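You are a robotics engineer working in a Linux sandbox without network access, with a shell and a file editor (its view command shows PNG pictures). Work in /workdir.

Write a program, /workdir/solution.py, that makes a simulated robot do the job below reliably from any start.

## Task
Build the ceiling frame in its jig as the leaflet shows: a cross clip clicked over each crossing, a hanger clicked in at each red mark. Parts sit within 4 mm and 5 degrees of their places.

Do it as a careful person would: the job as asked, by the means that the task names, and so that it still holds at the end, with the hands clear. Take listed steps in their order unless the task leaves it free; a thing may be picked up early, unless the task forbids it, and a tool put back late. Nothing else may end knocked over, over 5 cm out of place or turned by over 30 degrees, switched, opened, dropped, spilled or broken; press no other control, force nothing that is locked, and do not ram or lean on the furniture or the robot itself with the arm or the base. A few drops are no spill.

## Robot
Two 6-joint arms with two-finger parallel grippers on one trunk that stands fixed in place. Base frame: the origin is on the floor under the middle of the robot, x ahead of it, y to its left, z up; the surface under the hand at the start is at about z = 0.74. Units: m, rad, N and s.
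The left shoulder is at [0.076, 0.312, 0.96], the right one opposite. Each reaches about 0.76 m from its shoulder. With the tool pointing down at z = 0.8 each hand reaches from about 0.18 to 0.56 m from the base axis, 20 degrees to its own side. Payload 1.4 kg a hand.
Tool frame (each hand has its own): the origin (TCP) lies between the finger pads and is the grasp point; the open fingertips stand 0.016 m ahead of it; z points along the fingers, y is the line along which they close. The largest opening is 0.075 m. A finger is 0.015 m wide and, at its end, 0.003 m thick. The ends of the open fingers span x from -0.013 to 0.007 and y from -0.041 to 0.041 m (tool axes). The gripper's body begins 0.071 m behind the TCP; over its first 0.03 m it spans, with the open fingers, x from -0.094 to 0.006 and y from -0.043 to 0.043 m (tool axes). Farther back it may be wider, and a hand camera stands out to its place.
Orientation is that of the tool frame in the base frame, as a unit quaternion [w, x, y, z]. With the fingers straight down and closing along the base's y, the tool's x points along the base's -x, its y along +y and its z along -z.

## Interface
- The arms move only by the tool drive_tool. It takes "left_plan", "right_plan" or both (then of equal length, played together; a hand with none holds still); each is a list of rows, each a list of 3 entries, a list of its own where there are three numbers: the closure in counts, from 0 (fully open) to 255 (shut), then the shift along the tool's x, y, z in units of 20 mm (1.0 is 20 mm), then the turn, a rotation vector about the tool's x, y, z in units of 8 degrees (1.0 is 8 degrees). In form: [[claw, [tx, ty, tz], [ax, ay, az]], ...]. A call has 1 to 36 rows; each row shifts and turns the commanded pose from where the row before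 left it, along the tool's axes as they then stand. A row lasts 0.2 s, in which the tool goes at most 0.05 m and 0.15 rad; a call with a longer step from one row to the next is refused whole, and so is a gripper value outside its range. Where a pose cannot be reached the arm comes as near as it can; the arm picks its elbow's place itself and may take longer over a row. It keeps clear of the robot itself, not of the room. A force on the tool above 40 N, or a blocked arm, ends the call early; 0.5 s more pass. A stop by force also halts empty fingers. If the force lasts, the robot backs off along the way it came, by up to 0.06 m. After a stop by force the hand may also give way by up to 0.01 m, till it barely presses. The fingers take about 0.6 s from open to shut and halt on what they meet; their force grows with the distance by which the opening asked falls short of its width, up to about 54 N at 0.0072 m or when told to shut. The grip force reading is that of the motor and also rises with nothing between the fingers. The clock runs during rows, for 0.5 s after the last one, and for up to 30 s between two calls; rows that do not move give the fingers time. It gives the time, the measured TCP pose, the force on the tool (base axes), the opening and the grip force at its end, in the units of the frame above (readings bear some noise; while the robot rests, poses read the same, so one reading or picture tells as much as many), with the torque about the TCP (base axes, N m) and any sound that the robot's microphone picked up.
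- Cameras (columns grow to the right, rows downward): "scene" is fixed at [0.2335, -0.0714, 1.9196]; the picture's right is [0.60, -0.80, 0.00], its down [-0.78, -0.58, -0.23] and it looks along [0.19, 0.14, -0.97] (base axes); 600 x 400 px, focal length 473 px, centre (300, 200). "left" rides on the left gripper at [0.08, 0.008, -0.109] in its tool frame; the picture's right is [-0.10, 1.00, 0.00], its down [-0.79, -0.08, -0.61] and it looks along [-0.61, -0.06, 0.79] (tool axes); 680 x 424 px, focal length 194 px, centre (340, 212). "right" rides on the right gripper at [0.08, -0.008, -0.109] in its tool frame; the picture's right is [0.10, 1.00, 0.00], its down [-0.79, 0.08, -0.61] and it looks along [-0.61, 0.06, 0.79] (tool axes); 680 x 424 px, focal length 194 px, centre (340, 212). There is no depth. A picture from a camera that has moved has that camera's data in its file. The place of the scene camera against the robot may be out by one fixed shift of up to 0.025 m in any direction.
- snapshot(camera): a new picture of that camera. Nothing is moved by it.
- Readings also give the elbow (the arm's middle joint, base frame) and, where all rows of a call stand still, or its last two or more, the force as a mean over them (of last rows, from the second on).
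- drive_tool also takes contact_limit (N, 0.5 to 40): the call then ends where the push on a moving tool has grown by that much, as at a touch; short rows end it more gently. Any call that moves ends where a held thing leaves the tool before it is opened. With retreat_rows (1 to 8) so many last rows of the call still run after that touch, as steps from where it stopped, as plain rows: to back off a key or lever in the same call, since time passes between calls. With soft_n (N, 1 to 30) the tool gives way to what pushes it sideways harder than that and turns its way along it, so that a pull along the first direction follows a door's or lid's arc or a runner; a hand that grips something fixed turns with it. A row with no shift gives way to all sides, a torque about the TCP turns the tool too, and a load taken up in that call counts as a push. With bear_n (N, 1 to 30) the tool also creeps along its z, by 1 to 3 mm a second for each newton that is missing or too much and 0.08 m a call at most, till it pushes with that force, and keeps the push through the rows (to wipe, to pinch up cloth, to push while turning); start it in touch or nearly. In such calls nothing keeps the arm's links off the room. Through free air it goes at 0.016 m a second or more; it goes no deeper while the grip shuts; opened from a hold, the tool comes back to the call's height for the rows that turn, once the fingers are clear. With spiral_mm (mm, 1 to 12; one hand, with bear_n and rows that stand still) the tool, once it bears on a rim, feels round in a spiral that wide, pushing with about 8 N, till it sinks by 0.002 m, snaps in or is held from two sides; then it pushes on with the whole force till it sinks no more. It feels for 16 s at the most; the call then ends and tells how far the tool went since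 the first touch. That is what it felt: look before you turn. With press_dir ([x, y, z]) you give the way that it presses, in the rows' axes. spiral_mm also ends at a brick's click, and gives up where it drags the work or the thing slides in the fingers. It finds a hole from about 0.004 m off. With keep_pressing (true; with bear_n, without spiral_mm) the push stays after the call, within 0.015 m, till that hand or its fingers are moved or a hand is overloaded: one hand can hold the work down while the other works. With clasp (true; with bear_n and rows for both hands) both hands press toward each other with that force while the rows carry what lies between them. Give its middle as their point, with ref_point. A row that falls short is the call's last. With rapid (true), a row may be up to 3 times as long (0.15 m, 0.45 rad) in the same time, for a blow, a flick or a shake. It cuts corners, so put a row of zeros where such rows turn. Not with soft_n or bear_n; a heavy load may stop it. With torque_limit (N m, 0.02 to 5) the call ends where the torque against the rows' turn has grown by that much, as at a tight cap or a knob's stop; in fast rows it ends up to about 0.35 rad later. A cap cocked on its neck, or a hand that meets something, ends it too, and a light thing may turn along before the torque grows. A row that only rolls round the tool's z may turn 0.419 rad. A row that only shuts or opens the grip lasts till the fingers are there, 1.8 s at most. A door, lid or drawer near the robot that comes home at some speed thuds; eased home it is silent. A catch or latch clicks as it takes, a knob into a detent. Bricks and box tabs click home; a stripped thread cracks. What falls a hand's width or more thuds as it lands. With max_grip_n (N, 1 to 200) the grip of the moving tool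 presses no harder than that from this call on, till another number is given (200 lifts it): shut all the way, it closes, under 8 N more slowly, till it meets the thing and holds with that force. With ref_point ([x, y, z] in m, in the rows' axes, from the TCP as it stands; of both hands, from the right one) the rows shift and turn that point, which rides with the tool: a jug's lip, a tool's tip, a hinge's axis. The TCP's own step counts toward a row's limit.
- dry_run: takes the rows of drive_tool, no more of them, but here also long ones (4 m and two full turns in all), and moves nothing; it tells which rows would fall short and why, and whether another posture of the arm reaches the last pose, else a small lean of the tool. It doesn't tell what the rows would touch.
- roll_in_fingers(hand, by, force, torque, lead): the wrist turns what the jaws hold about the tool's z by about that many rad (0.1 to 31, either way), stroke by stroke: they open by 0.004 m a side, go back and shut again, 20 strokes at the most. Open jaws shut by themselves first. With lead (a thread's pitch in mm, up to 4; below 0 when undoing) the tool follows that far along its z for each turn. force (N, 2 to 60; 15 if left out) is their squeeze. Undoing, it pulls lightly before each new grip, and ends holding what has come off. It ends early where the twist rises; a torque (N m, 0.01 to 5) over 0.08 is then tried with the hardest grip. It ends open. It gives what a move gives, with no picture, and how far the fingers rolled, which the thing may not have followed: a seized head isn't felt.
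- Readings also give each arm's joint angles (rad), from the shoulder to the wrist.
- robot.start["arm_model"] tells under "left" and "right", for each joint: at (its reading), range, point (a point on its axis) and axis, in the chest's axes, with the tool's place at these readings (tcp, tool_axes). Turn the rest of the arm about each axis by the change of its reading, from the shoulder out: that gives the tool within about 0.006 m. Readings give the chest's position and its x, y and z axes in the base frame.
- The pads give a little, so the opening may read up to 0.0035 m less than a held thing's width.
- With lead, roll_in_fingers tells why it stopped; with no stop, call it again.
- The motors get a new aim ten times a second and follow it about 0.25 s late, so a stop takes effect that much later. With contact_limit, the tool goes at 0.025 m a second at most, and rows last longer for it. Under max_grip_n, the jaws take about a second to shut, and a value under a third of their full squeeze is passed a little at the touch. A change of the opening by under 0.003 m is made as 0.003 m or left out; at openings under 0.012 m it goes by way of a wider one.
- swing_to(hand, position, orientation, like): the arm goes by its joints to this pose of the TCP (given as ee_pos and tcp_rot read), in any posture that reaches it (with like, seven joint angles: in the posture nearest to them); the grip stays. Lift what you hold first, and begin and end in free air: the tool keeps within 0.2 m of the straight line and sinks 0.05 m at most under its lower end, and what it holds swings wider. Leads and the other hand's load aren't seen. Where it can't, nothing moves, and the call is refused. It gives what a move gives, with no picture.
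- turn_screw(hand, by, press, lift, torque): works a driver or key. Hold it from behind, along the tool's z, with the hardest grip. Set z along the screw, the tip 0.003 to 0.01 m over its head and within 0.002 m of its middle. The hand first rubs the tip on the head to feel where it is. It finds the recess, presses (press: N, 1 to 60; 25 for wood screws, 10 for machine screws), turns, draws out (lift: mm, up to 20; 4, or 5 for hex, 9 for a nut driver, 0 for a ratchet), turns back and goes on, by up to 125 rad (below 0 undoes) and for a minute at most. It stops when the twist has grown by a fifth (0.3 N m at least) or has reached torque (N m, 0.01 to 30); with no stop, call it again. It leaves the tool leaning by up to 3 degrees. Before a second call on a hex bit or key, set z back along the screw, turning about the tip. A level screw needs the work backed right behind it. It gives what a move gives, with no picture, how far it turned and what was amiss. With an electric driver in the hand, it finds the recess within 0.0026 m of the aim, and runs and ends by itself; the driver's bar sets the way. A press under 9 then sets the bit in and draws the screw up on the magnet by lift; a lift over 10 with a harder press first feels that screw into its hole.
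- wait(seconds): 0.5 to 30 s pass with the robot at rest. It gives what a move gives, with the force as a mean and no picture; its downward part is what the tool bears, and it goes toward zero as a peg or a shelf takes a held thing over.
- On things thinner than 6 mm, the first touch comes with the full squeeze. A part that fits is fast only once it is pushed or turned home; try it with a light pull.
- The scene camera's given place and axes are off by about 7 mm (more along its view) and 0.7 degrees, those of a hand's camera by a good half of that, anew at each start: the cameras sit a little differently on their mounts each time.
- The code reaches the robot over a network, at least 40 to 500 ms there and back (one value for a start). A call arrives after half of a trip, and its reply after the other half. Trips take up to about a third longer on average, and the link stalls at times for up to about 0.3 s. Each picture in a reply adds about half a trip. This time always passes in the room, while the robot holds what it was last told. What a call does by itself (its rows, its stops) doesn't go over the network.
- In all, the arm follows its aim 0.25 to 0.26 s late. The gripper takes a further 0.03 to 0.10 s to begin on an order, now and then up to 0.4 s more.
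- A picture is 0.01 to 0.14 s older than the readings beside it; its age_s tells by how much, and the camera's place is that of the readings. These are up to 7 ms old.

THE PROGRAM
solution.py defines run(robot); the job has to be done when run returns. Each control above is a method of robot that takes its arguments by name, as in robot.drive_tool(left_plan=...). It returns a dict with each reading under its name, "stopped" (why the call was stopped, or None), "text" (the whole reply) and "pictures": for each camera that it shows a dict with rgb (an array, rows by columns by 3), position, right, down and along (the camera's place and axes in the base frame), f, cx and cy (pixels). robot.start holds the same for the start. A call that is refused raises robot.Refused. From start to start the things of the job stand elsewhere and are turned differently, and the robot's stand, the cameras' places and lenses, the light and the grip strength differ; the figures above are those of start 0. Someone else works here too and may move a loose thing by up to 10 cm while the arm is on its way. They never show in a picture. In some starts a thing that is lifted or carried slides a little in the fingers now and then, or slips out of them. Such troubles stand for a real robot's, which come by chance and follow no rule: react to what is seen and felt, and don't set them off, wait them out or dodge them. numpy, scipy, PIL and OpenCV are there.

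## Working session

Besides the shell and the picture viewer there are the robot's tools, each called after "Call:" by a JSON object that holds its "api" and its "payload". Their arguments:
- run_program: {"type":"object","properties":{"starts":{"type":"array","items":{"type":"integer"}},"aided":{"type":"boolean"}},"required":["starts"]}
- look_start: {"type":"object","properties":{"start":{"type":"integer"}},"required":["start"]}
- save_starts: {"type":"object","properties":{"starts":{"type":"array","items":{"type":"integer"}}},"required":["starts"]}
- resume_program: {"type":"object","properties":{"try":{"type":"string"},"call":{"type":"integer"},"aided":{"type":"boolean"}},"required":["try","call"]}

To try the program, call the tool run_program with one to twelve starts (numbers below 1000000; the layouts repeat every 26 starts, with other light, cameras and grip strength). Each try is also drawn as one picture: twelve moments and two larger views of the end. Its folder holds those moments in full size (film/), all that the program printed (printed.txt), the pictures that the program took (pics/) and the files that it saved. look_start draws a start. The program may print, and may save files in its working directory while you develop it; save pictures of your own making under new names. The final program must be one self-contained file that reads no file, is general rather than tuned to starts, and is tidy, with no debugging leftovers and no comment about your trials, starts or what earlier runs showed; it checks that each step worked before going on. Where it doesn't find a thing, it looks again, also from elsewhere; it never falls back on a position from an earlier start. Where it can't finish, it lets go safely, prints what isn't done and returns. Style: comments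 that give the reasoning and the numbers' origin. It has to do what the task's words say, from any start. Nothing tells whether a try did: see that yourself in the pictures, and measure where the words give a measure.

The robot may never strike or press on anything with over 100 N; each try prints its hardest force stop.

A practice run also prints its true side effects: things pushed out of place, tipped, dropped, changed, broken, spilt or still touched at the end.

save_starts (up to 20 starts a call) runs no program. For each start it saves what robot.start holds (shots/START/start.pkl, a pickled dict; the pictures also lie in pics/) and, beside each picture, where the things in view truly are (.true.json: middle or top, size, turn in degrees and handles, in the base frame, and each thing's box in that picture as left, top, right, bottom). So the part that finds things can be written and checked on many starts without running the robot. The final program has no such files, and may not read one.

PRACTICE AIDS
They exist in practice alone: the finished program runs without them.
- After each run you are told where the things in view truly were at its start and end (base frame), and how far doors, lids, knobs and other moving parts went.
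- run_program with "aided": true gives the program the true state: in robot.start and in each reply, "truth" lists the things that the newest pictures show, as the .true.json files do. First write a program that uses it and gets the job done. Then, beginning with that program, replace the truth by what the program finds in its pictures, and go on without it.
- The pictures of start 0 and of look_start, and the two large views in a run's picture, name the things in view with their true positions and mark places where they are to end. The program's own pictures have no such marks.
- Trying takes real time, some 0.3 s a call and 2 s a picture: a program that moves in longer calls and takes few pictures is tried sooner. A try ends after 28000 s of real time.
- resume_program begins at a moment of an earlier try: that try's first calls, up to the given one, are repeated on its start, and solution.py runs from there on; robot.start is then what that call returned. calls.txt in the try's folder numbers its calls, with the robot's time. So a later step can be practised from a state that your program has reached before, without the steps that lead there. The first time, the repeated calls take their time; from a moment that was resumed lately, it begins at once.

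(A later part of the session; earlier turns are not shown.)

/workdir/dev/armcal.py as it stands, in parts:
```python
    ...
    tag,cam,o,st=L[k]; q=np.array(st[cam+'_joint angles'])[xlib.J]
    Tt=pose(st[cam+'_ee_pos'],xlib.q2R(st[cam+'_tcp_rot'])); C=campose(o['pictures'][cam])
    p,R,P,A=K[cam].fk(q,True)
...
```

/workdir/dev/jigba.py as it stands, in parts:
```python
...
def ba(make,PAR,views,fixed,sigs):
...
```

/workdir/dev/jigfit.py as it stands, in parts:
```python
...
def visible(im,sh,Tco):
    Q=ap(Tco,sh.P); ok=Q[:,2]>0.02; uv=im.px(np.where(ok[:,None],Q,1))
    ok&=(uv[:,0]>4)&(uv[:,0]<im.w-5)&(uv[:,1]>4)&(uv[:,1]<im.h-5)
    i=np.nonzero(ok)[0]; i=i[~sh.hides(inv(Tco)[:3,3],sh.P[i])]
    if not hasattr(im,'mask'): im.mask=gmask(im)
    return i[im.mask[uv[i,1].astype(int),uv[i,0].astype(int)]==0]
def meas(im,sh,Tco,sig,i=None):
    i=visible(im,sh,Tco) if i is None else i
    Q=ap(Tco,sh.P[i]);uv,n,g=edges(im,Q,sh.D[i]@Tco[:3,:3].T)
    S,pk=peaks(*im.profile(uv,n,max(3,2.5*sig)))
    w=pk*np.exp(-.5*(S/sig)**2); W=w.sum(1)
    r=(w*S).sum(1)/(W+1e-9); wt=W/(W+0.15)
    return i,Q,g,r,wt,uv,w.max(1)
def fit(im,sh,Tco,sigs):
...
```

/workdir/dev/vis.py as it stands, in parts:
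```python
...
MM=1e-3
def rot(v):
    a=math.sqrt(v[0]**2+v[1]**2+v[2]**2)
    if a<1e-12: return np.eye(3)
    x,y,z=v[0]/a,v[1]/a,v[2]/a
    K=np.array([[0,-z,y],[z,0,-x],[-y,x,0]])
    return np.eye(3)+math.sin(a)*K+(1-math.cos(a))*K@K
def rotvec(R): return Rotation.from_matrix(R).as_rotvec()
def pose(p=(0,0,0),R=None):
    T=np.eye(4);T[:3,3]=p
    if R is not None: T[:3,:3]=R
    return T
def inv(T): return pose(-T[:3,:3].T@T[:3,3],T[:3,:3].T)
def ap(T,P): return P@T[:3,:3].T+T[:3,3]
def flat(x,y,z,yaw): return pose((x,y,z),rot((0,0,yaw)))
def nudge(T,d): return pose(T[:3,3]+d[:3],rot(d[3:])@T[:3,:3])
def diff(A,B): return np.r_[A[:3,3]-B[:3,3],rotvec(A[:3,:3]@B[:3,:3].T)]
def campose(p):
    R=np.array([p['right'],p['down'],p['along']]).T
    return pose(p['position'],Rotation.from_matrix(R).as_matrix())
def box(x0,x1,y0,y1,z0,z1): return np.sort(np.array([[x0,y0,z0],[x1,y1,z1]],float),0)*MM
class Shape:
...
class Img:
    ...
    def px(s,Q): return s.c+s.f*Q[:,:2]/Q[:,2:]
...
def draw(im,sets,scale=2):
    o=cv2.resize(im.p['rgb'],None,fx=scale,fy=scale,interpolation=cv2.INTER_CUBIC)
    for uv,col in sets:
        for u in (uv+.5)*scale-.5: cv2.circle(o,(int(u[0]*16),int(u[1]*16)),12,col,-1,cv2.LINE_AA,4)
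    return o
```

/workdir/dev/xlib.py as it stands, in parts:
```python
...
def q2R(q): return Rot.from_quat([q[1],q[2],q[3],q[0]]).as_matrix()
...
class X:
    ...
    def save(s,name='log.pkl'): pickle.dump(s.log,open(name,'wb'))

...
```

```bash
cd /workdir; cat > dev/partba.py <<'EOF'
import sys,pickle,json; sys.path.insert(0,'/workdir/dev')
from jigba import *
import jigfit
JP={'px': 139.83, 'py': 189.21, 't0': 11.59, 'ri': 121.12, 'ro': 136.74, 'rl': 164.48, 'rz': 21.29, 'pitch': 125.0, 'sw': 25.18, 'bw': 12.41, 'bi': 100.38, 'bz': 21.37, 'ei': 170.89, 'eo': 186.42, 'ec': 60.06, 'ew': 24.49, 'ez': 39.92, 'ki': 155.9, 'kz': 39.48}
def chan(p,keep=None):
    g=type('o',(),p);B=[box(-g.L,g.L,-g.w,g.w,0,g.t)]
    for s in(-1,1):
        B+= [box(-g.L,g.L,s*(g.w-g.t),s*g.w,g.t,g.h-g.t),box(-g.L,g.L,s*g.li,s*g.w,g.h-g.t,g.h),box(-g.L,g.L,s*g.r0,s*g.r1,g.t,g.t+g.rh)]
        if g.L>150:
            for t in(-1,1):
                B.append(box(s*g.hc+t*g.t0,s*g.hc+t*g.t1,-g.tw,g.tw,g.t,g.th))
                B.append(box(s*g.hc-g.rl,s*g.hc+g.rl,t*g.li,t*g.w,g.h,g.h+0.3))
    return Shape(B,4*MM,keep)
CP=dict(L=170,w=23.5,h=18,t=1,li=19.5,r0=6.5,r1=8.5,rh=.6,hc=62.5,t0=17,t1=23,tw=5,th=7,rl=15)
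def clip(p,keep=None):
    g=type('o',(),p);B=[box(-g.a,g.a,-g.b,g.b,g.h-g.t,g.h),box(-g.ra,g.ra,-g.rb,g.rb,g.h,g.h+.6)]
    for s in(-1,1): B.append(box(s*(g.a-g.t),s*g.a,-g.b,g.b,0,g.h-g.t))
    return Shape(B,3*MM,keep)
KP=dict(a=26,b=18,h=30,t=1.2,ra=15,rb=3)
def hanger(p,keep=None):
    g=type('o',(),p);B=[box(-g.a,g.a,-g.b,g.b,0,g.f),box(-g.sa,g.sa,-g.sb,g.sb,g.f,g.h)]
    return Shape(B,3*MM,keep)
HP=dict(a=16,b=18,f=22,sa=6,sb=6,h=105)
def truthpose(t):
    c=np.array(t['centre']);R=rot((0,0,math.radians(t['yaw'])))
    if t['tilt']>45: R=R@rot((0,math.radians(t['tilt']),0))
    return pose(c-R[:,2]*t['size'][2]/2,R)
if __name__=='__main__':
    L=pickle.load(open('runs/006_start7/log.pkl','rb')); Ts=pickle.load(open('dev/jig7.pkl','rb'))
    th=json.load(open('shots/7/pics/000_scene.true.json'))['things']
    Tj=flat(0.376,0.179,0.74,0.022); rng=np.random.default_rng(0); tiles=[]
    for nm,mk,P,fixed in[('long',chan,CP,['L','t','rh']),('gold',clip,KP,['a','t'])]:
        views=[];sh=mk(P)
        for k,T in Ts.items():
            im=Img(L[k][2]['pictures'][L[k][1]]); C=Tj@inv(T)
            for t in th:
                if not t['name'].startswith(nm): continue
                T0=inv(C)@truthpose(t)
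                if np.linalg.norm(T0[:3,3])>0.33 or len(visible(im,sh,T0))<len(sh.P)*0.3: continue
                best=(None,-1)
                for tr in range(10):
                    d=rng.normal(size=6)*np.r_[.004,.004,.001,0,0,.02]*(tr>0)
                    T1,sc=fit(im,sh,inv(C)@nudge(truthpose(t),d),[2.5,1.5,1])
                    if sc>best[1]: best=(T1,sc)
                e=diff(C@best[0],truthpose(t)); print(k,t['centre'],'%.2f'%best[1],e[:3]*1000,np.degrees(e[3:]))
                if np.abs(e[3:]).max()<0.06: views.append([im,best[0]])
        P=ba(mk,P,views,fixed,[1.5]*3+[1]*4+[.7]*5); sh=mk(P)
        for im,T in sorted(views,key=lambda v:np.linalg.norm(v[1][:3,3]))[:2]:
            uv=im.px(ap(T,sh.P[visible(im,sh,T)])); c=np.clip(np.median(uv,0)*4,[400,300],[2720-400,1696-300]).astype(int)
            tiles.append(draw(im,[(uv,(0,255,0))],4)[c[1]-300:c[1]+300,c[0]-400:c[0]+400][::-1,::-1])
    Image.fromarray(np.vstack([np.hstack(tiles[:2]),np.hstack(tiles[2:4])])).save('v/a.png')
EOF
time python3 dev/partba.py
```

```text
3 [0.414, -0.061, 0.749] 0.78 [-4.9541  4.9733  0.0004] [0.9742 0.1258 0.905 ]
3 [0.392, -0.15, 0.749] 0.74 [-2.3518  4.6547 -0.637 ] [ 0.543  -0.0853  1.7645]
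5 [0.414, -0.061, 0.749] 0.69 [-5.8537  5.0959 -0.2647] [ 1.2774 -0.6429  1.9176]
21 [0.414, -0.061, 0.749] 0.74 [-3.6074  2.7499 -2.915 ] [ 0.373  -0.322   1.2472]
{'L': 170.0, 'w': 23.47, 'h': 18.05, 't': 1.0, 'li': 18.4, 'r0': 7.49, 'r1': 7.63, 'rh': 0.6, 'hc': 61.99, 't0': 16.74, 't1': 23.39, 'tw': 5.43, 'th': 5.31, 'rl': 15.82} 0.697846618860029
[0.1992 0.1756 0.1765 0.5774 0.5774 0.2133 0.2219 0.2643 0.2684 0.3009 0.1645]
1 [0.598, 0.212, 0.755] 0.86 [-4.3002  8.6875 -6.5933] [-1.4839 -0.983   0.8993]
4 [0.598, 0.212, 0.755] 0.36 [-2.9613  2.9473  3.9028] [-0.7797 -9.5474  1.129 ]
4 [0.605, 0.107, 0.755] 0.83 [-0.0359  5.0237 -8.3151] [-1.9565 -1.4302  0.2994]
7 [0.615, 0.282, 0.755] 0.39 [ 5.7005  2.2513 -2.781 ] [ 4.6905 -1.1228 -0.5677]
7 [0.598, 0.212, 0.755] 0.33 [-0.4448  0.8187 -7.9411] [-2.4846 -1.3941 -0.8571]
7 [0.605, 0.107, 0.755] 0.83 [ 2.8908  2.4534 -9.9161] [-2.6241 -1.9775  0.4468]
10 [0.568, 0.435, 0.755] 0.39 [ 21.4814  12.4174 -18.2305] [ 0.1261 -4.6309  5.344 ]
10 [0.601, 0.36, 0.755] 0.61 [-1.2274  3.1413  5.99  ] [-2.7114 -6.2762 -3.3636]
10 [0.598, 0.212, 0.755] 0.65 [ 23.6626   3.6428 -13.563 ] [-8.6168 -8.4792  2.8989]
10 [0.605, 0.107, 0.755] 0.55 [-10.9188   7.2358   3.4622] [-5.1868 -3.9959  2.5779]
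17 [0.605, 0.107, 0.755] 0.33 [ 4.527  -0.1517 -4.8509] [ 0.9834  2.3916 -1.1717]
18 [0.605, 0.107, 0.755] 0.56 [-18.3997  -5.8709   8.4641] [-8.523  -7.6262  2.7949]
21 [0.605, 0.107, 0.755] 0.85 [ 0.0673  9.8816 -5.3379] [-2.0399 -2.7451  0.4916]
22 [0.598, 0.212, 0.755] 0.58 [12.1556 20.6258 -5.0457] [ 7.541  -5.4168  0.2924]
{'a': 26.0, 'b': 18.32, 'h': 30.29, 't': 1.2, 'ra': 15.78, 'rb': 3.22} 0.6406795605951291
[0.1443 0.3944 0.2424 0.0975]
real	0m3.193s
user	0m3.321s
sys	0m0.088s
```

View /workdir/v/a.png

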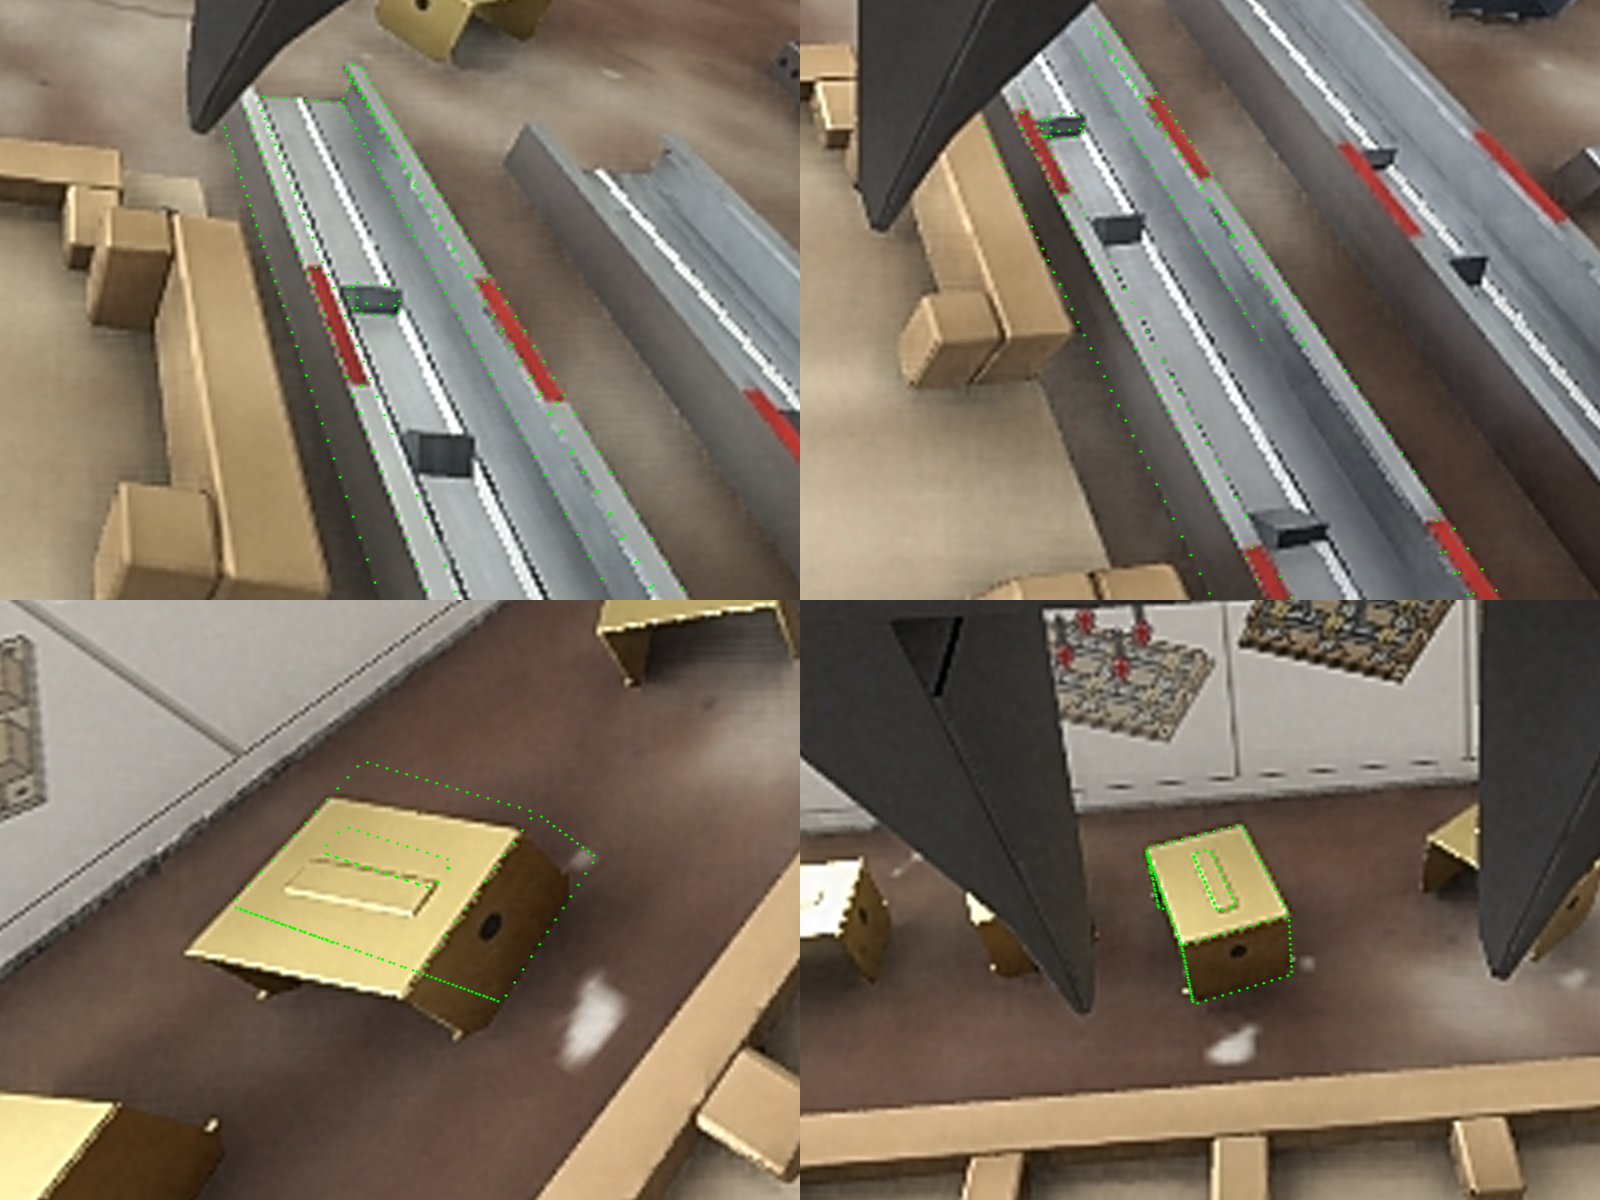

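```bash
cd /workdir; python3 - <<'EOF'
import pickle,numpy as np,cv2
from PIL import Image
L=pickle.load(open('runs/006_start7/log.pkl','rb'))
T=[]
for k in(3,16,14):
    a=L[k][2]['pictures']['left']['rgb'][180:424,180:510].astype(np.float32)/255
    a=cv2.resize((a**0.6*255).astype(np.uint8),None,fx=5,fy=5,interpolation=cv2.INTER_CUBIC)
    for u in range(180,510,10):
        cv2.line(a,((u-180)*5,0),((u-180)*5,1220),(0,255,255) if u%50==0 else (0,120,120),1) if u%50==0 else cv2.line(a,((u-180)*5,0),((u-180)*5,8),(0,255,255))
        if u%50==0: cv2.putText(a,str(u),((u-180)*5+2,22),0,.6,(255,0,0),2)
    for v in range(200,424,20):
        cv2.line(a,(0,(v-180)*5),(1650,(v-180)*5),(0,200,200),1); cv2.putText(a,str(v),(2,(v-180)*5-2),0,.6,(255,0,0),2)
    T.append(a); print(L[k][3]['left_opening'])
Image.fromarray(np.vstack([T[0],T[1][:800]])).save('v/a.png')
import sys; sys.path.insert(0,'dev')
from vis import *; import xlib
for h in('left','right'):
    M=[]
    for i in range(26):
        s=pickle.load(open(f'shots/{i}/start.pkl','rb'))
        m=inv(pose(s[h+'_ee_pos'],xlib.q2R(s[h+'_tcp_rot'])))@campose(s['pictures'][h]); M.append(np.r_[m[:3,3],rotvec(m[:3,:3])])
    np.set_printoptions(precision=5); print(h,np.mean(M,0),np.std(M,0)); print(rot(np.mean(M,0)[3:]).T)
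EOF
```

```text
0.0749
0.037
0.0
left [ 0.0801   0.00775 -0.10881 -0.49581 -0.54748  1.60145] [0.00103 0.00073 0.00068 0.00137 0.00139 0.00106]
[[-0.09741  0.99524  0.00049]
 [-0.78725 -0.07676 -0.61184]
 [-0.60889 -0.05998  0.79098]]
right [ 0.07991 -0.00789 -0.11029 -0.53289 -0.48373  1.4154 ] [0.00068 0.00084 0.00021 0.00107 0.00149 0.00151]
[[ 0.09748  0.99524  0.00035]
 [-0.78727  0.07732 -0.61174]
 [-0.60885  0.05936  0.79106]]
```

View /workdir/v/a.png

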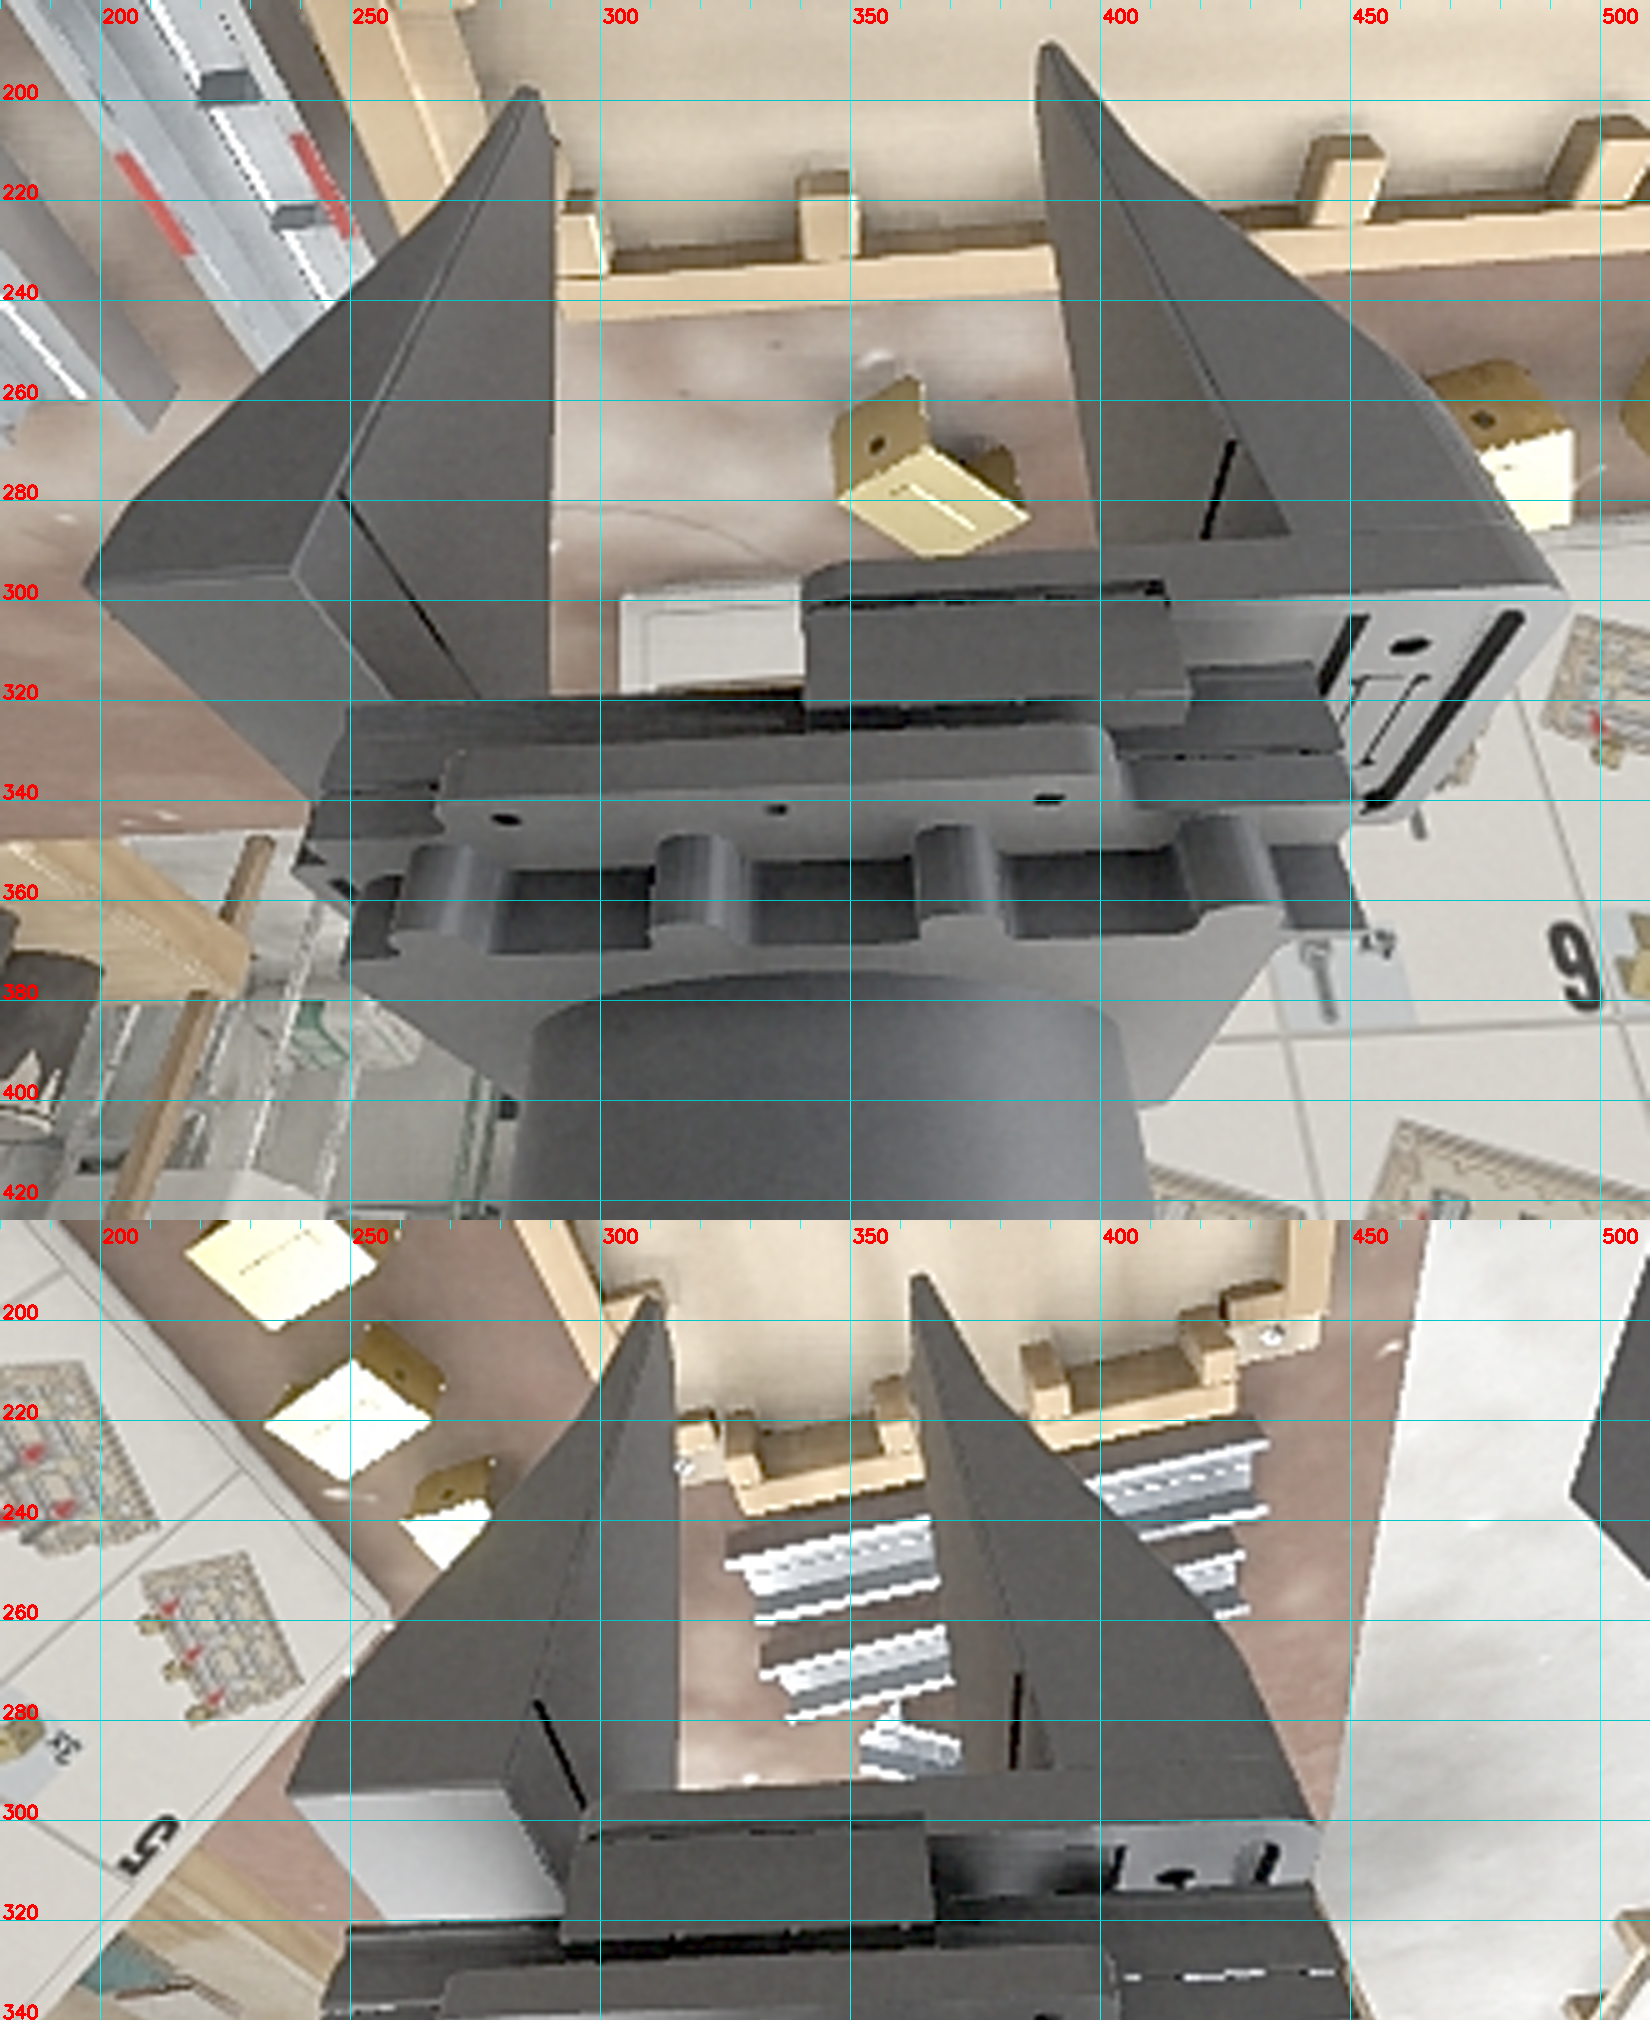

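```bash
cd /workdir; cat > dev/finger.py <<'EOF'
import sys,pickle; sys.path.insert(0,'/workdir/dev')
from vis import *
import xlib
from PIL import Image
from scipy.optimize import least_squares
Rm=np.array([[-0.0974,0.9952,0.0],[-0.7873,-0.077,-0.6118],[-0.6089,-0.0597,0.791]]).T
Rm=Rotation.from_matrix(Rm).as_matrix()
def mount(h):
    M=pose((0.08,0.008,-0.1095),Rm)
    if h=='right': M=np.diag([1,-1,1,1.])@M@np.diag([-1,1,1,1.])
    return M
def pj(P,M=mount('left')):
    Q=ap(inv(M),np.atleast_2d(P)); return (np.array([340,212])+194*Q[:,:2]/Q[:,2:])[0]
if __name__=='__main__':
  for nm,s,a,b in[('tipA',-1,(285,198),(310,195.5)),('cornerA',-1,(197,296),(237,294)),('innerA',-1,(238,295),(281,293)),('kneeA',-1,(206,281),(247,277)),('tipB',1,(390,188.5),(364,190.5)),('cornerB',1,(493,298),(444,301)),('k1B',1,(407,210),(377,212)),('k2B',1,(470,268),(428,267)),('notchA',-1,(247.5,278),(287,276))]:
    f=lambda x:np.r_[pj((x+[0,s*37.45,0])*MM)-a,pj((x+[0,s*18.5,0])*MM)-b]
    r=least_squares(f,np.zeros(3)); print(nm,r.x,r.fun)
  # back edge: rays cut with the inner face
  M=mount('left')
  for s,w,uvs in[(-1,37.45,[(289,202),(290,210),(291,250),(290,318)]),(1,37.45,[(387,192),(387.5,200),(391,232),(399,289)])]:
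    for uv in uvs:
        d=M[:3,:3]@[(uv[0]-340)/194,(uv[1]-212)/194,1]; t=(s*w*MM-M[1,3])/d[1]; print(s,uv,(M[:3,3]+t*d)*1000)
  for s,uvs in[(-1,[(283,199),(276,210),(267,222),(248,240),(228,260),(206,281),(197,296),(238,295)]),(1,[(392,189),(400,200),(407,210),(418,220),(440,239),(458,252),(470,268),(485,287),(493,298),(438,287)])]:
    for uv in uvs:
        d=M[:3,:3]@[(uv[0]-340)/194,(uv[1]-212)/194,1]; t=(0.0065-M[0,3])/d[0]; print(s,uv,(M[:3,3]+t*d)*1000-[0,s*37.45,0])
  L=pickle.load(open('runs/006_start7/log.pkl','rb'))
  for tag,cam,o,st in L[:23]:
    Tt=pose(st[cam+'_ee_pos'],xlib.q2R(st[cam+'_tcp_rot'])); e=diff(campose(o['pictures'][cam]),Tt@mount(cam)); print(cam,e[:3]*1000,np.degrees(e[3:]))
EOF
python3 dev/finger.py
```

```text
tipA [ 4.1855 -3.2376 11.5216] [-0.0174 -0.2095  0.0173  0.2078]
cornerA [  2.2055 -27.7694 -62.9233] [ 0.0041  0.0761 -0.004  -0.0752]
innerA [  5.1992  -6.0187 -65.3119] [ 0.0079  0.1484 -0.0078 -0.1464]
kneeA [  9.2298 -21.5203 -59.6967] [-0.0469 -0.798   0.0463  0.7876]
tipB [ 3.6476 -0.2035 13.2512] [-0.0069 -0.0831  0.007   0.0838]
cornerB [  0.209   23.777  -69.5362] [ 0.015   0.3103 -0.0152 -0.3148]
k1B [  1.7574   5.7161 -11.0141] [-0.0111 -0.1455  0.0112  0.1469]
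k2B [ -0.4223  23.1683 -53.768 ] [-0.0995 -1.7073  0.1007  1.7288]
notchA [  4.2591  -5.6327 -56.4166] [ 0.0093  0.1583 -0.0092 -0.1564]
-1 (289, 202) [  2.2672 -37.45     8.3156]
-1 (290, 210) [ -2.9656 -37.45     5.4096]
-1 (291, 250) [-22.9233 -37.45   -15.9594]
-1 (290, 318) [-48.6388 -37.45   -51.5554]
1 (387, 192) [-5.7209 37.45   23.297 ]
1 (387.5, 200) [-11.1015  37.45    19.7915]
1 (391, 232) [-28.6107  37.45     0.9779]
1 (399, 289) [-51.8181  37.45   -33.5117]
-1 (283, 199) [ 6.5    -2.8852  6.4253]
-1 (276, 210) [ 6.5    -4.5959 -6.4425]
-1 (267, 222) [  6.5     -7.0973 -18.4111]
-1 (248, 240) [  6.5    -13.533  -33.1337]
-1 (228, 260) [  6.5    -18.7913 -46.6029]
-1 (206, 281) [  6.5    -23.8343 -58.2061]
-1 (197, 296) [  6.5    -23.7512 -65.4588]
-1 (238, 295) [  6.5     -5.1564 -66.0125]
1 (392, 189) [ 6.5    -0.1059  7.6799]
1 (400, 200) [ 6.5     2.0418 -6.2973]
1 (407, 210) [  6.5      3.5534 -17.1238]
1 (418, 220) [  6.5      6.9836 -26.7879]
1 (440, 239) [  6.5     12.8761 -42.002 ]
1 (458, 252) [  6.5     17.4427 -50.6523]
1 (470, 268) [  6.5     18.2533 -59.3984]
1 (485, 287) [  6.5     19.3325 -68.1647]
1 (493, 298) [  6.5     19.6437 -72.5725]
1 (438, 287) [  6.5      2.1152 -67.1522]
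left [-0.1446 -0.9554 -0.1681] [-0.1048  0.1426  0.0616]
left [-0.1091 -1.1818 -0.4268] [-0.0637  0.0505  0.094 ]
left [-0.0895 -1.0405 -0.8397] [-0.0231  0.0447  0.1526]
left [-0.8275 -2.6556 -0.7003] [ 0.0321  0.1071 -0.0443]
left [-0.1923 -1.4282 -0.8337] [-0.0106  0.0789 -0.0088]
left [-0.1094 -1.7071 -0.6556] [-0.167   0.0297  0.0099]
left [-0.441  -0.8676 -0.7101] [-0.1264  0.0527  0.0117]
left [-0.0735 -1.0722 -0.5931] [-0.0425  0.041   0.1432]
left [ 0.0379 -0.9619 -0.9751] [ 0.021   0.144  -0.0413]
left [-0.4564 -1.5969 -0.8266] [-0.0205 -0.102   0.3439]
left [ 1.1923 -0.5607 -1.0203] [-0.0252 -0.0465  0.2567]
right [0.8454 0.326  0.8464] [0.03   0.0879 0.1408]
left [-0.468  -1.2474 -0.8923] [ 0.0233 -0.0529  0.0825]
right [0.9635 0.2682 0.591 ] [0.0806 0.0893 0.0768]
left [ 0.0296 -1.5444 -0.5876] [0.0288 0.034  0.0362]
right [0.9635 0.2682 0.591 ] [0.0857 0.0838 0.0845]
left [-0.0536 -1.6069 -0.5877] [0.0785 0.0103 0.1201]
right [1.1361 0.6843 1.7762] [-0.0377 -0.0576 -0.0343]
right [0.5344 0.5715 0.4797] [ 0.0331  0.0839 -0.0249]
right [0.7567 0.1105 0.8394] [-0.0232  0.0663  0.1764]
right [ 0.7769 -0.0916  0.4793] [0.0181 0.0957 0.0931]
right [0.9816 0.4922 1.0815] [ 0.0317 -0.0677  0.0643]
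right [0.7192 0.6721 0.6227] [-0.0024  0.1052  0.0022]
```

```bash
cd /workdir; cat > dev/ba2.py <<'EOF'
import sys,pickle,json; sys.path.insert(0,'/workdir/dev')
from partba import *
from finger import mount
import xlib
class Seg(Shape):
    def __init__(s,boxes,segs,step,keep=None):
        s.boxes=np.array(boxes); P=[];D=[];s.n=[]
        for k,(a,b) in enumerate(segs):
            a=np.array(a,float)*MM;b=np.array(b,float)*MM;L=np.linalg.norm(b-a)
            n=keep.n[k] if keep else max(1,int(round(L/step))); s.n.append(n)
            P.append(a+(b-a)*((np.arange(n)+.5)/n)[:,None]);D.append(np.tile((b-a)/L,(n,1)))
        s.P=np.concatenate(P);s.D=np.concatenate(D);s.I=np.repeat(np.arange(len(segs)),s.n)
def sym(segs):
    out={}
    for a,b in segs:
        for sx in(1,-1):
            for sy in(1,-1):
                m=np.array([sx,sy,1]);p,q=tuple(m*a),tuple(m*b)
                out.setdefault(tuple(sorted([p,q])),(p,q))
    return list(out.values())
def chan2(p,keep=None):
    g=type('o',(),p);L,w,h,li=g.L,g.w,g.h,g.li
    B=[box(-L,L,-w,w,0,g.t)]+[b for s in(-1,1) for b in(box(-L,L,s*(w-1),s*w,0,h),box(-L,L,s*li,s*w,h-1,h))]
    S=[((-L,w,h),(L,w,h)),((-L,li,h),(L,li,h)),((-L,w,0),(L,w,0)),((-L,g.r,g.t+.3),(L,g.r,g.t+.3)),((L,-w,g.t),(L,w,g.t)),((L,w,0),(L,w,h)),((L,li,h),(L,w,h))]
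    if L>150:
        for t in(-1,1):
            S+=[((g.hc+t*g.rl,li,h),(g.hc+t*g.rl,w,h)),((g.hc+t*g.t1,-g.tw,g.th),(g.hc+t*g.t1,g.tw,g.th)),((g.hc+t*g.t0,-g.tw,g.t),(g.hc+t*g.t0,g.tw,g.t))]
    return Seg(B,sym(S),3*MM,keep)
def hanger2(p,keep=None):
    g=type('o',(),p);a,b,f,sa,sb,h=g.a,g.b,g.f,g.sa,g.sb,g.h
    B=[box(-a,a,-b,b,0,f),box(-sa,sa,-sb,sb,f,h)];S=[]
    for x,y,z0,z1 in[(a,b,0,f),(sa,sb,f,h)]:
        S+=[((x,y,z0),(x,y,z1))]+[e for z in(z0,z1) for e in(((-x,y,z),(x,y,z)),((x,-y,z),(x,y,z)))]
    return Seg(B,sym(S),2.5*MM,keep)
def collect(nm,sh,maxd):
    views=[];rng=np.random.default_rng(0)
    for run,st in(('005_start22',22),('006_start7',7)):
        L=pickle.load(open(f'runs/{run}/log.pkl','rb')); th=json.load(open(f'shots/{st}/pics/000_scene.true.json'))['things']
        for k,(tag,cam,o,_) in enumerate(L):
            if tag in('leaf','low','closed','half'):continue
            im=Img(o['pictures'][cam]); C=campose(im.p)
            im.mask=np.zeros((424,680),np.uint8); cv2.fillPoly(im.mask,[np.array(q) for q in([(275,185),(298,185),(300,285),(380,285),(380,185),(400,185),(500,290),(500,424),(180,424),(180,290)],)],1)
            for t in th:
                if not t['name'].startswith(nm): continue
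                T0=inv(C)@truthpose(t)
                if np.linalg.norm(ap(T0,sh.P.mean(0)))>maxd or len(visible(im,sh,T0))<len(sh.P)*0.35: continue
                best=(None,-1)
                for tr in range(50):
                    d=rng.normal(size=6)*np.r_[.007,.007,.003,0.02,0.02,.03]
                    T1,sc=fit(im,sh,inv(C)@nudge(truthpose(t),d),[4,2.5,1.5,1])
                    if sc>best[1] and np.abs(diff(C@T1,truthpose(t))[3:]).max()<0.12 and len(visible(im,sh,T1))>len(sh.P)*0.33: best=(T1,sc)
                if best[1]>0.6: views.append([im,best[0]]); print(st,k,'%.2f'%best[1],end='; ')
    return views
if __name__=='__main__':
  tiles=[]
  for nm,mk,P,fixed,md in[('long',chan2,dict(L=170,w=23.5,h=18,t=1,li=18.5,r=7.5,hc=62.5,rl=15,t0=17,t1=22,tw=5,th=7),['w','t'],.25),('ceiling',hanger2,HP,['h'],.22)]:
    views=collect(nm,mk(P),md); P=ba(mk,P,views,fixed,[1.5]*3+[1]*5+[.7]*6); sh=mk(P)
    for im,T in sorted(views,key=lambda v:np.linalg.norm(v[1][:3,3]))[:2]:
        uv=im.px(ap(T,sh.P[visible(im,sh,T)])); c=np.clip(np.median(uv,0)*4,[400,300],[2720-400,1696-300]).astype(int)
        tiles.append(draw(im,[(uv,(0,255,0))],4)[c[1]-300:c[1]+300,c[0]-400:c[0]+400][::-1,::-1])
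  Image.fromarray(np.vstack([np.hstack(tiles[:2]),np.hstack(tiles[2:4])])).save('v/a.png')
EOF
cat > dev/ba3.py <<'EOF'
from ba2 import *
import jigfit,jigba
ZO=[15,6,-4,-16,-34,-50];ZB=[15,6,-10,-30]
def fing(p,keep=None):
    S=[]
    for s in(-1,1):
        o=[(p['xf'],s*(37.45+p['o%d'%i]),z) for i,z in enumerate(ZO)];b=[(p['b%d'%i],s*(37.45+p['yi']),z) for i,z in enumerate(ZB)]
        S+=list(zip(o,o[1:]))+list(zip(b,b[1:]))+[((p['xf'],s*37.95,p['zt']),(p['xf'],s*39.45,p['zt']))]*3
    sh=Seg([box(500,501,0,1,0,1)],S,2*MM,keep); return sh
P=dict(xf=6.5,o0=2,o1=2.5,o2=3.5,o3=5.3,o4=12,o5=19,b0=-5,b1=-12,b2=-28,b3=-46,yi=0,zt=15)
views=[];sh=fing(P);rng=np.random.default_rng(0)
for i in range(26):
    s=pickle.load(open(f'shots/{i}/start.pkl','rb'))
    for h in('left','right'):
        im=Img(s['pictures'][h]); im.mask=np.zeros((424,680),np.uint8); views.append([im,np.zeros(6),mount(h)])
names=[k for k in P if k not in('xf','yi')]
sg=np.r_[[.002]*3,[.0035]*3]
def Tof(v,d): return pose(d[:3],rot(d[3:]))@inv(v[2])
def step(v,d,sh,sig):
    i,Q,g,r,wt,uv,sc=meas(v[0],sh,Tof(v,d),sig,np.arange(len(sh.P)));A=np.c_[g,np.cross(Q,g)]
    return A,r,wt,g,sc.mean()
def run(v,d,sh,sigs):
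    for sig in sigs:
        A,r,wt,g,sc=step(v,d,sh,sig); d=d+np.linalg.solve(A.T@(A*wt[:,None])+np.diag(sg**-2),A.T@(wt*r)-d/sg**2)
    return d,sc
for v in views:
    v[1]=max((run(v,rng.normal(size=6)*sg*1.3,sh,[4,4,3,2,2,1.5,1]) for t in range(20)),key=lambda a:a[1])[0]
for sig in[2]*4+[1.2]*8+[.8]*8:
    sh=fing(P);dP=np.array([(fing(dict(P,**{n:P[n]+.01}),sh).P-sh.P)/.01 for n in names]);H=np.eye(len(names))*.3;b=np.zeros(len(names));scs=[]
    for v in views:
        v[1],sc=run(v,v[1],sh,[sig]*3);scs.append(sc);A,r,wt,g,_=step(v,v[1],sh,sig)
        B=np.einsum('nk,pnk->np',g@Tof(v,v[1])[:3,:3],dP);AA=np.linalg.inv(A.T@(A*wt[:,None])+np.diag(sg**-2));AB=A.T@(B*wt[:,None])
        H+=B.T@(B*wt[:,None])-AB.T@AA@AB;b+=B.T@(wt*r)-AB.T@AA@(A.T@(wt*r)-v[1]/sg**2)
    for n,x in zip(names,np.linalg.solve(H,b)):P[n]+=x
print({k:round(float(v),2) for k,v in P.items()},np.round(np.sort(scs)[[0,1,2,10,25]],2))
D=np.array([v[1] for v in views]);print(D.mean(0)*1000,D.std(0)*1000,np.abs(D).max(0)*1000)
EOF
cd /workdir; (python3 dev/ba3.py > /tmp/ba3.txt 2>&1 &) ; time python3 dev/ba2.py; cat /tmp/ba3.txt
```

```text
22 6 0.77; 22 7 0.71; 22 7 0.76; 22 8 0.77; 22 9 0.70; 22 9 0.79; 22 11 0.71; 7 3 0.80; 7 21 0.81; {'L': 171.11, 'w': 23.5, 'h': 18.67, 't': 1.0, 'li': 18.16, 'r': 7.97, 'hc': 63.03, 'rl': 15.51, 't0': 16.53, 't1': 21.95, 'tw': 5.0, 'th': 4.58} 0.7343214616637865
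[0.3823 0.1578 0.033  0.0311 0.1489 0.1015 0.126  0.131  0.5774 0.323 ]
22 7 0.85; 22 8 0.67; 22 9 0.72; 22 9 0.69; 22 11 0.89; 22 11 0.71; {'a': 16.06, 'b': 17.94, 'f': 21.23, 'sa': 6.99, 'sb': 6.02, 'h': 105.0} 0.7973114415395345
[0.1176 0.0761 0.0977 0.0835 0.0383]
{'xf': 6.5, 'o0': -0.12, 'o1': 2.7, 'o2': 4.28, 'o3': 6.71, 'o4': 14.37, 'o5': 21.07, 'b0': -2.15, 'b1': -13.2, 'b2': -24.44, 'b3': -36.91, 'yi': 0.0, 'zt': 10.75} [0.58 0.62 0.62 0.9  0.92]
[ 0.0539 -1.0308 -0.1522  0.3207  0.0583  0.2552] [2.1535 2.1977 4.2813 1.7543 1.6585 2.3687] [5.5262 6.7125 9.6433 4.121  3.9248 5.8519]
real	0m12.704s
user	0m12.459s
sys	0m0.188s
```

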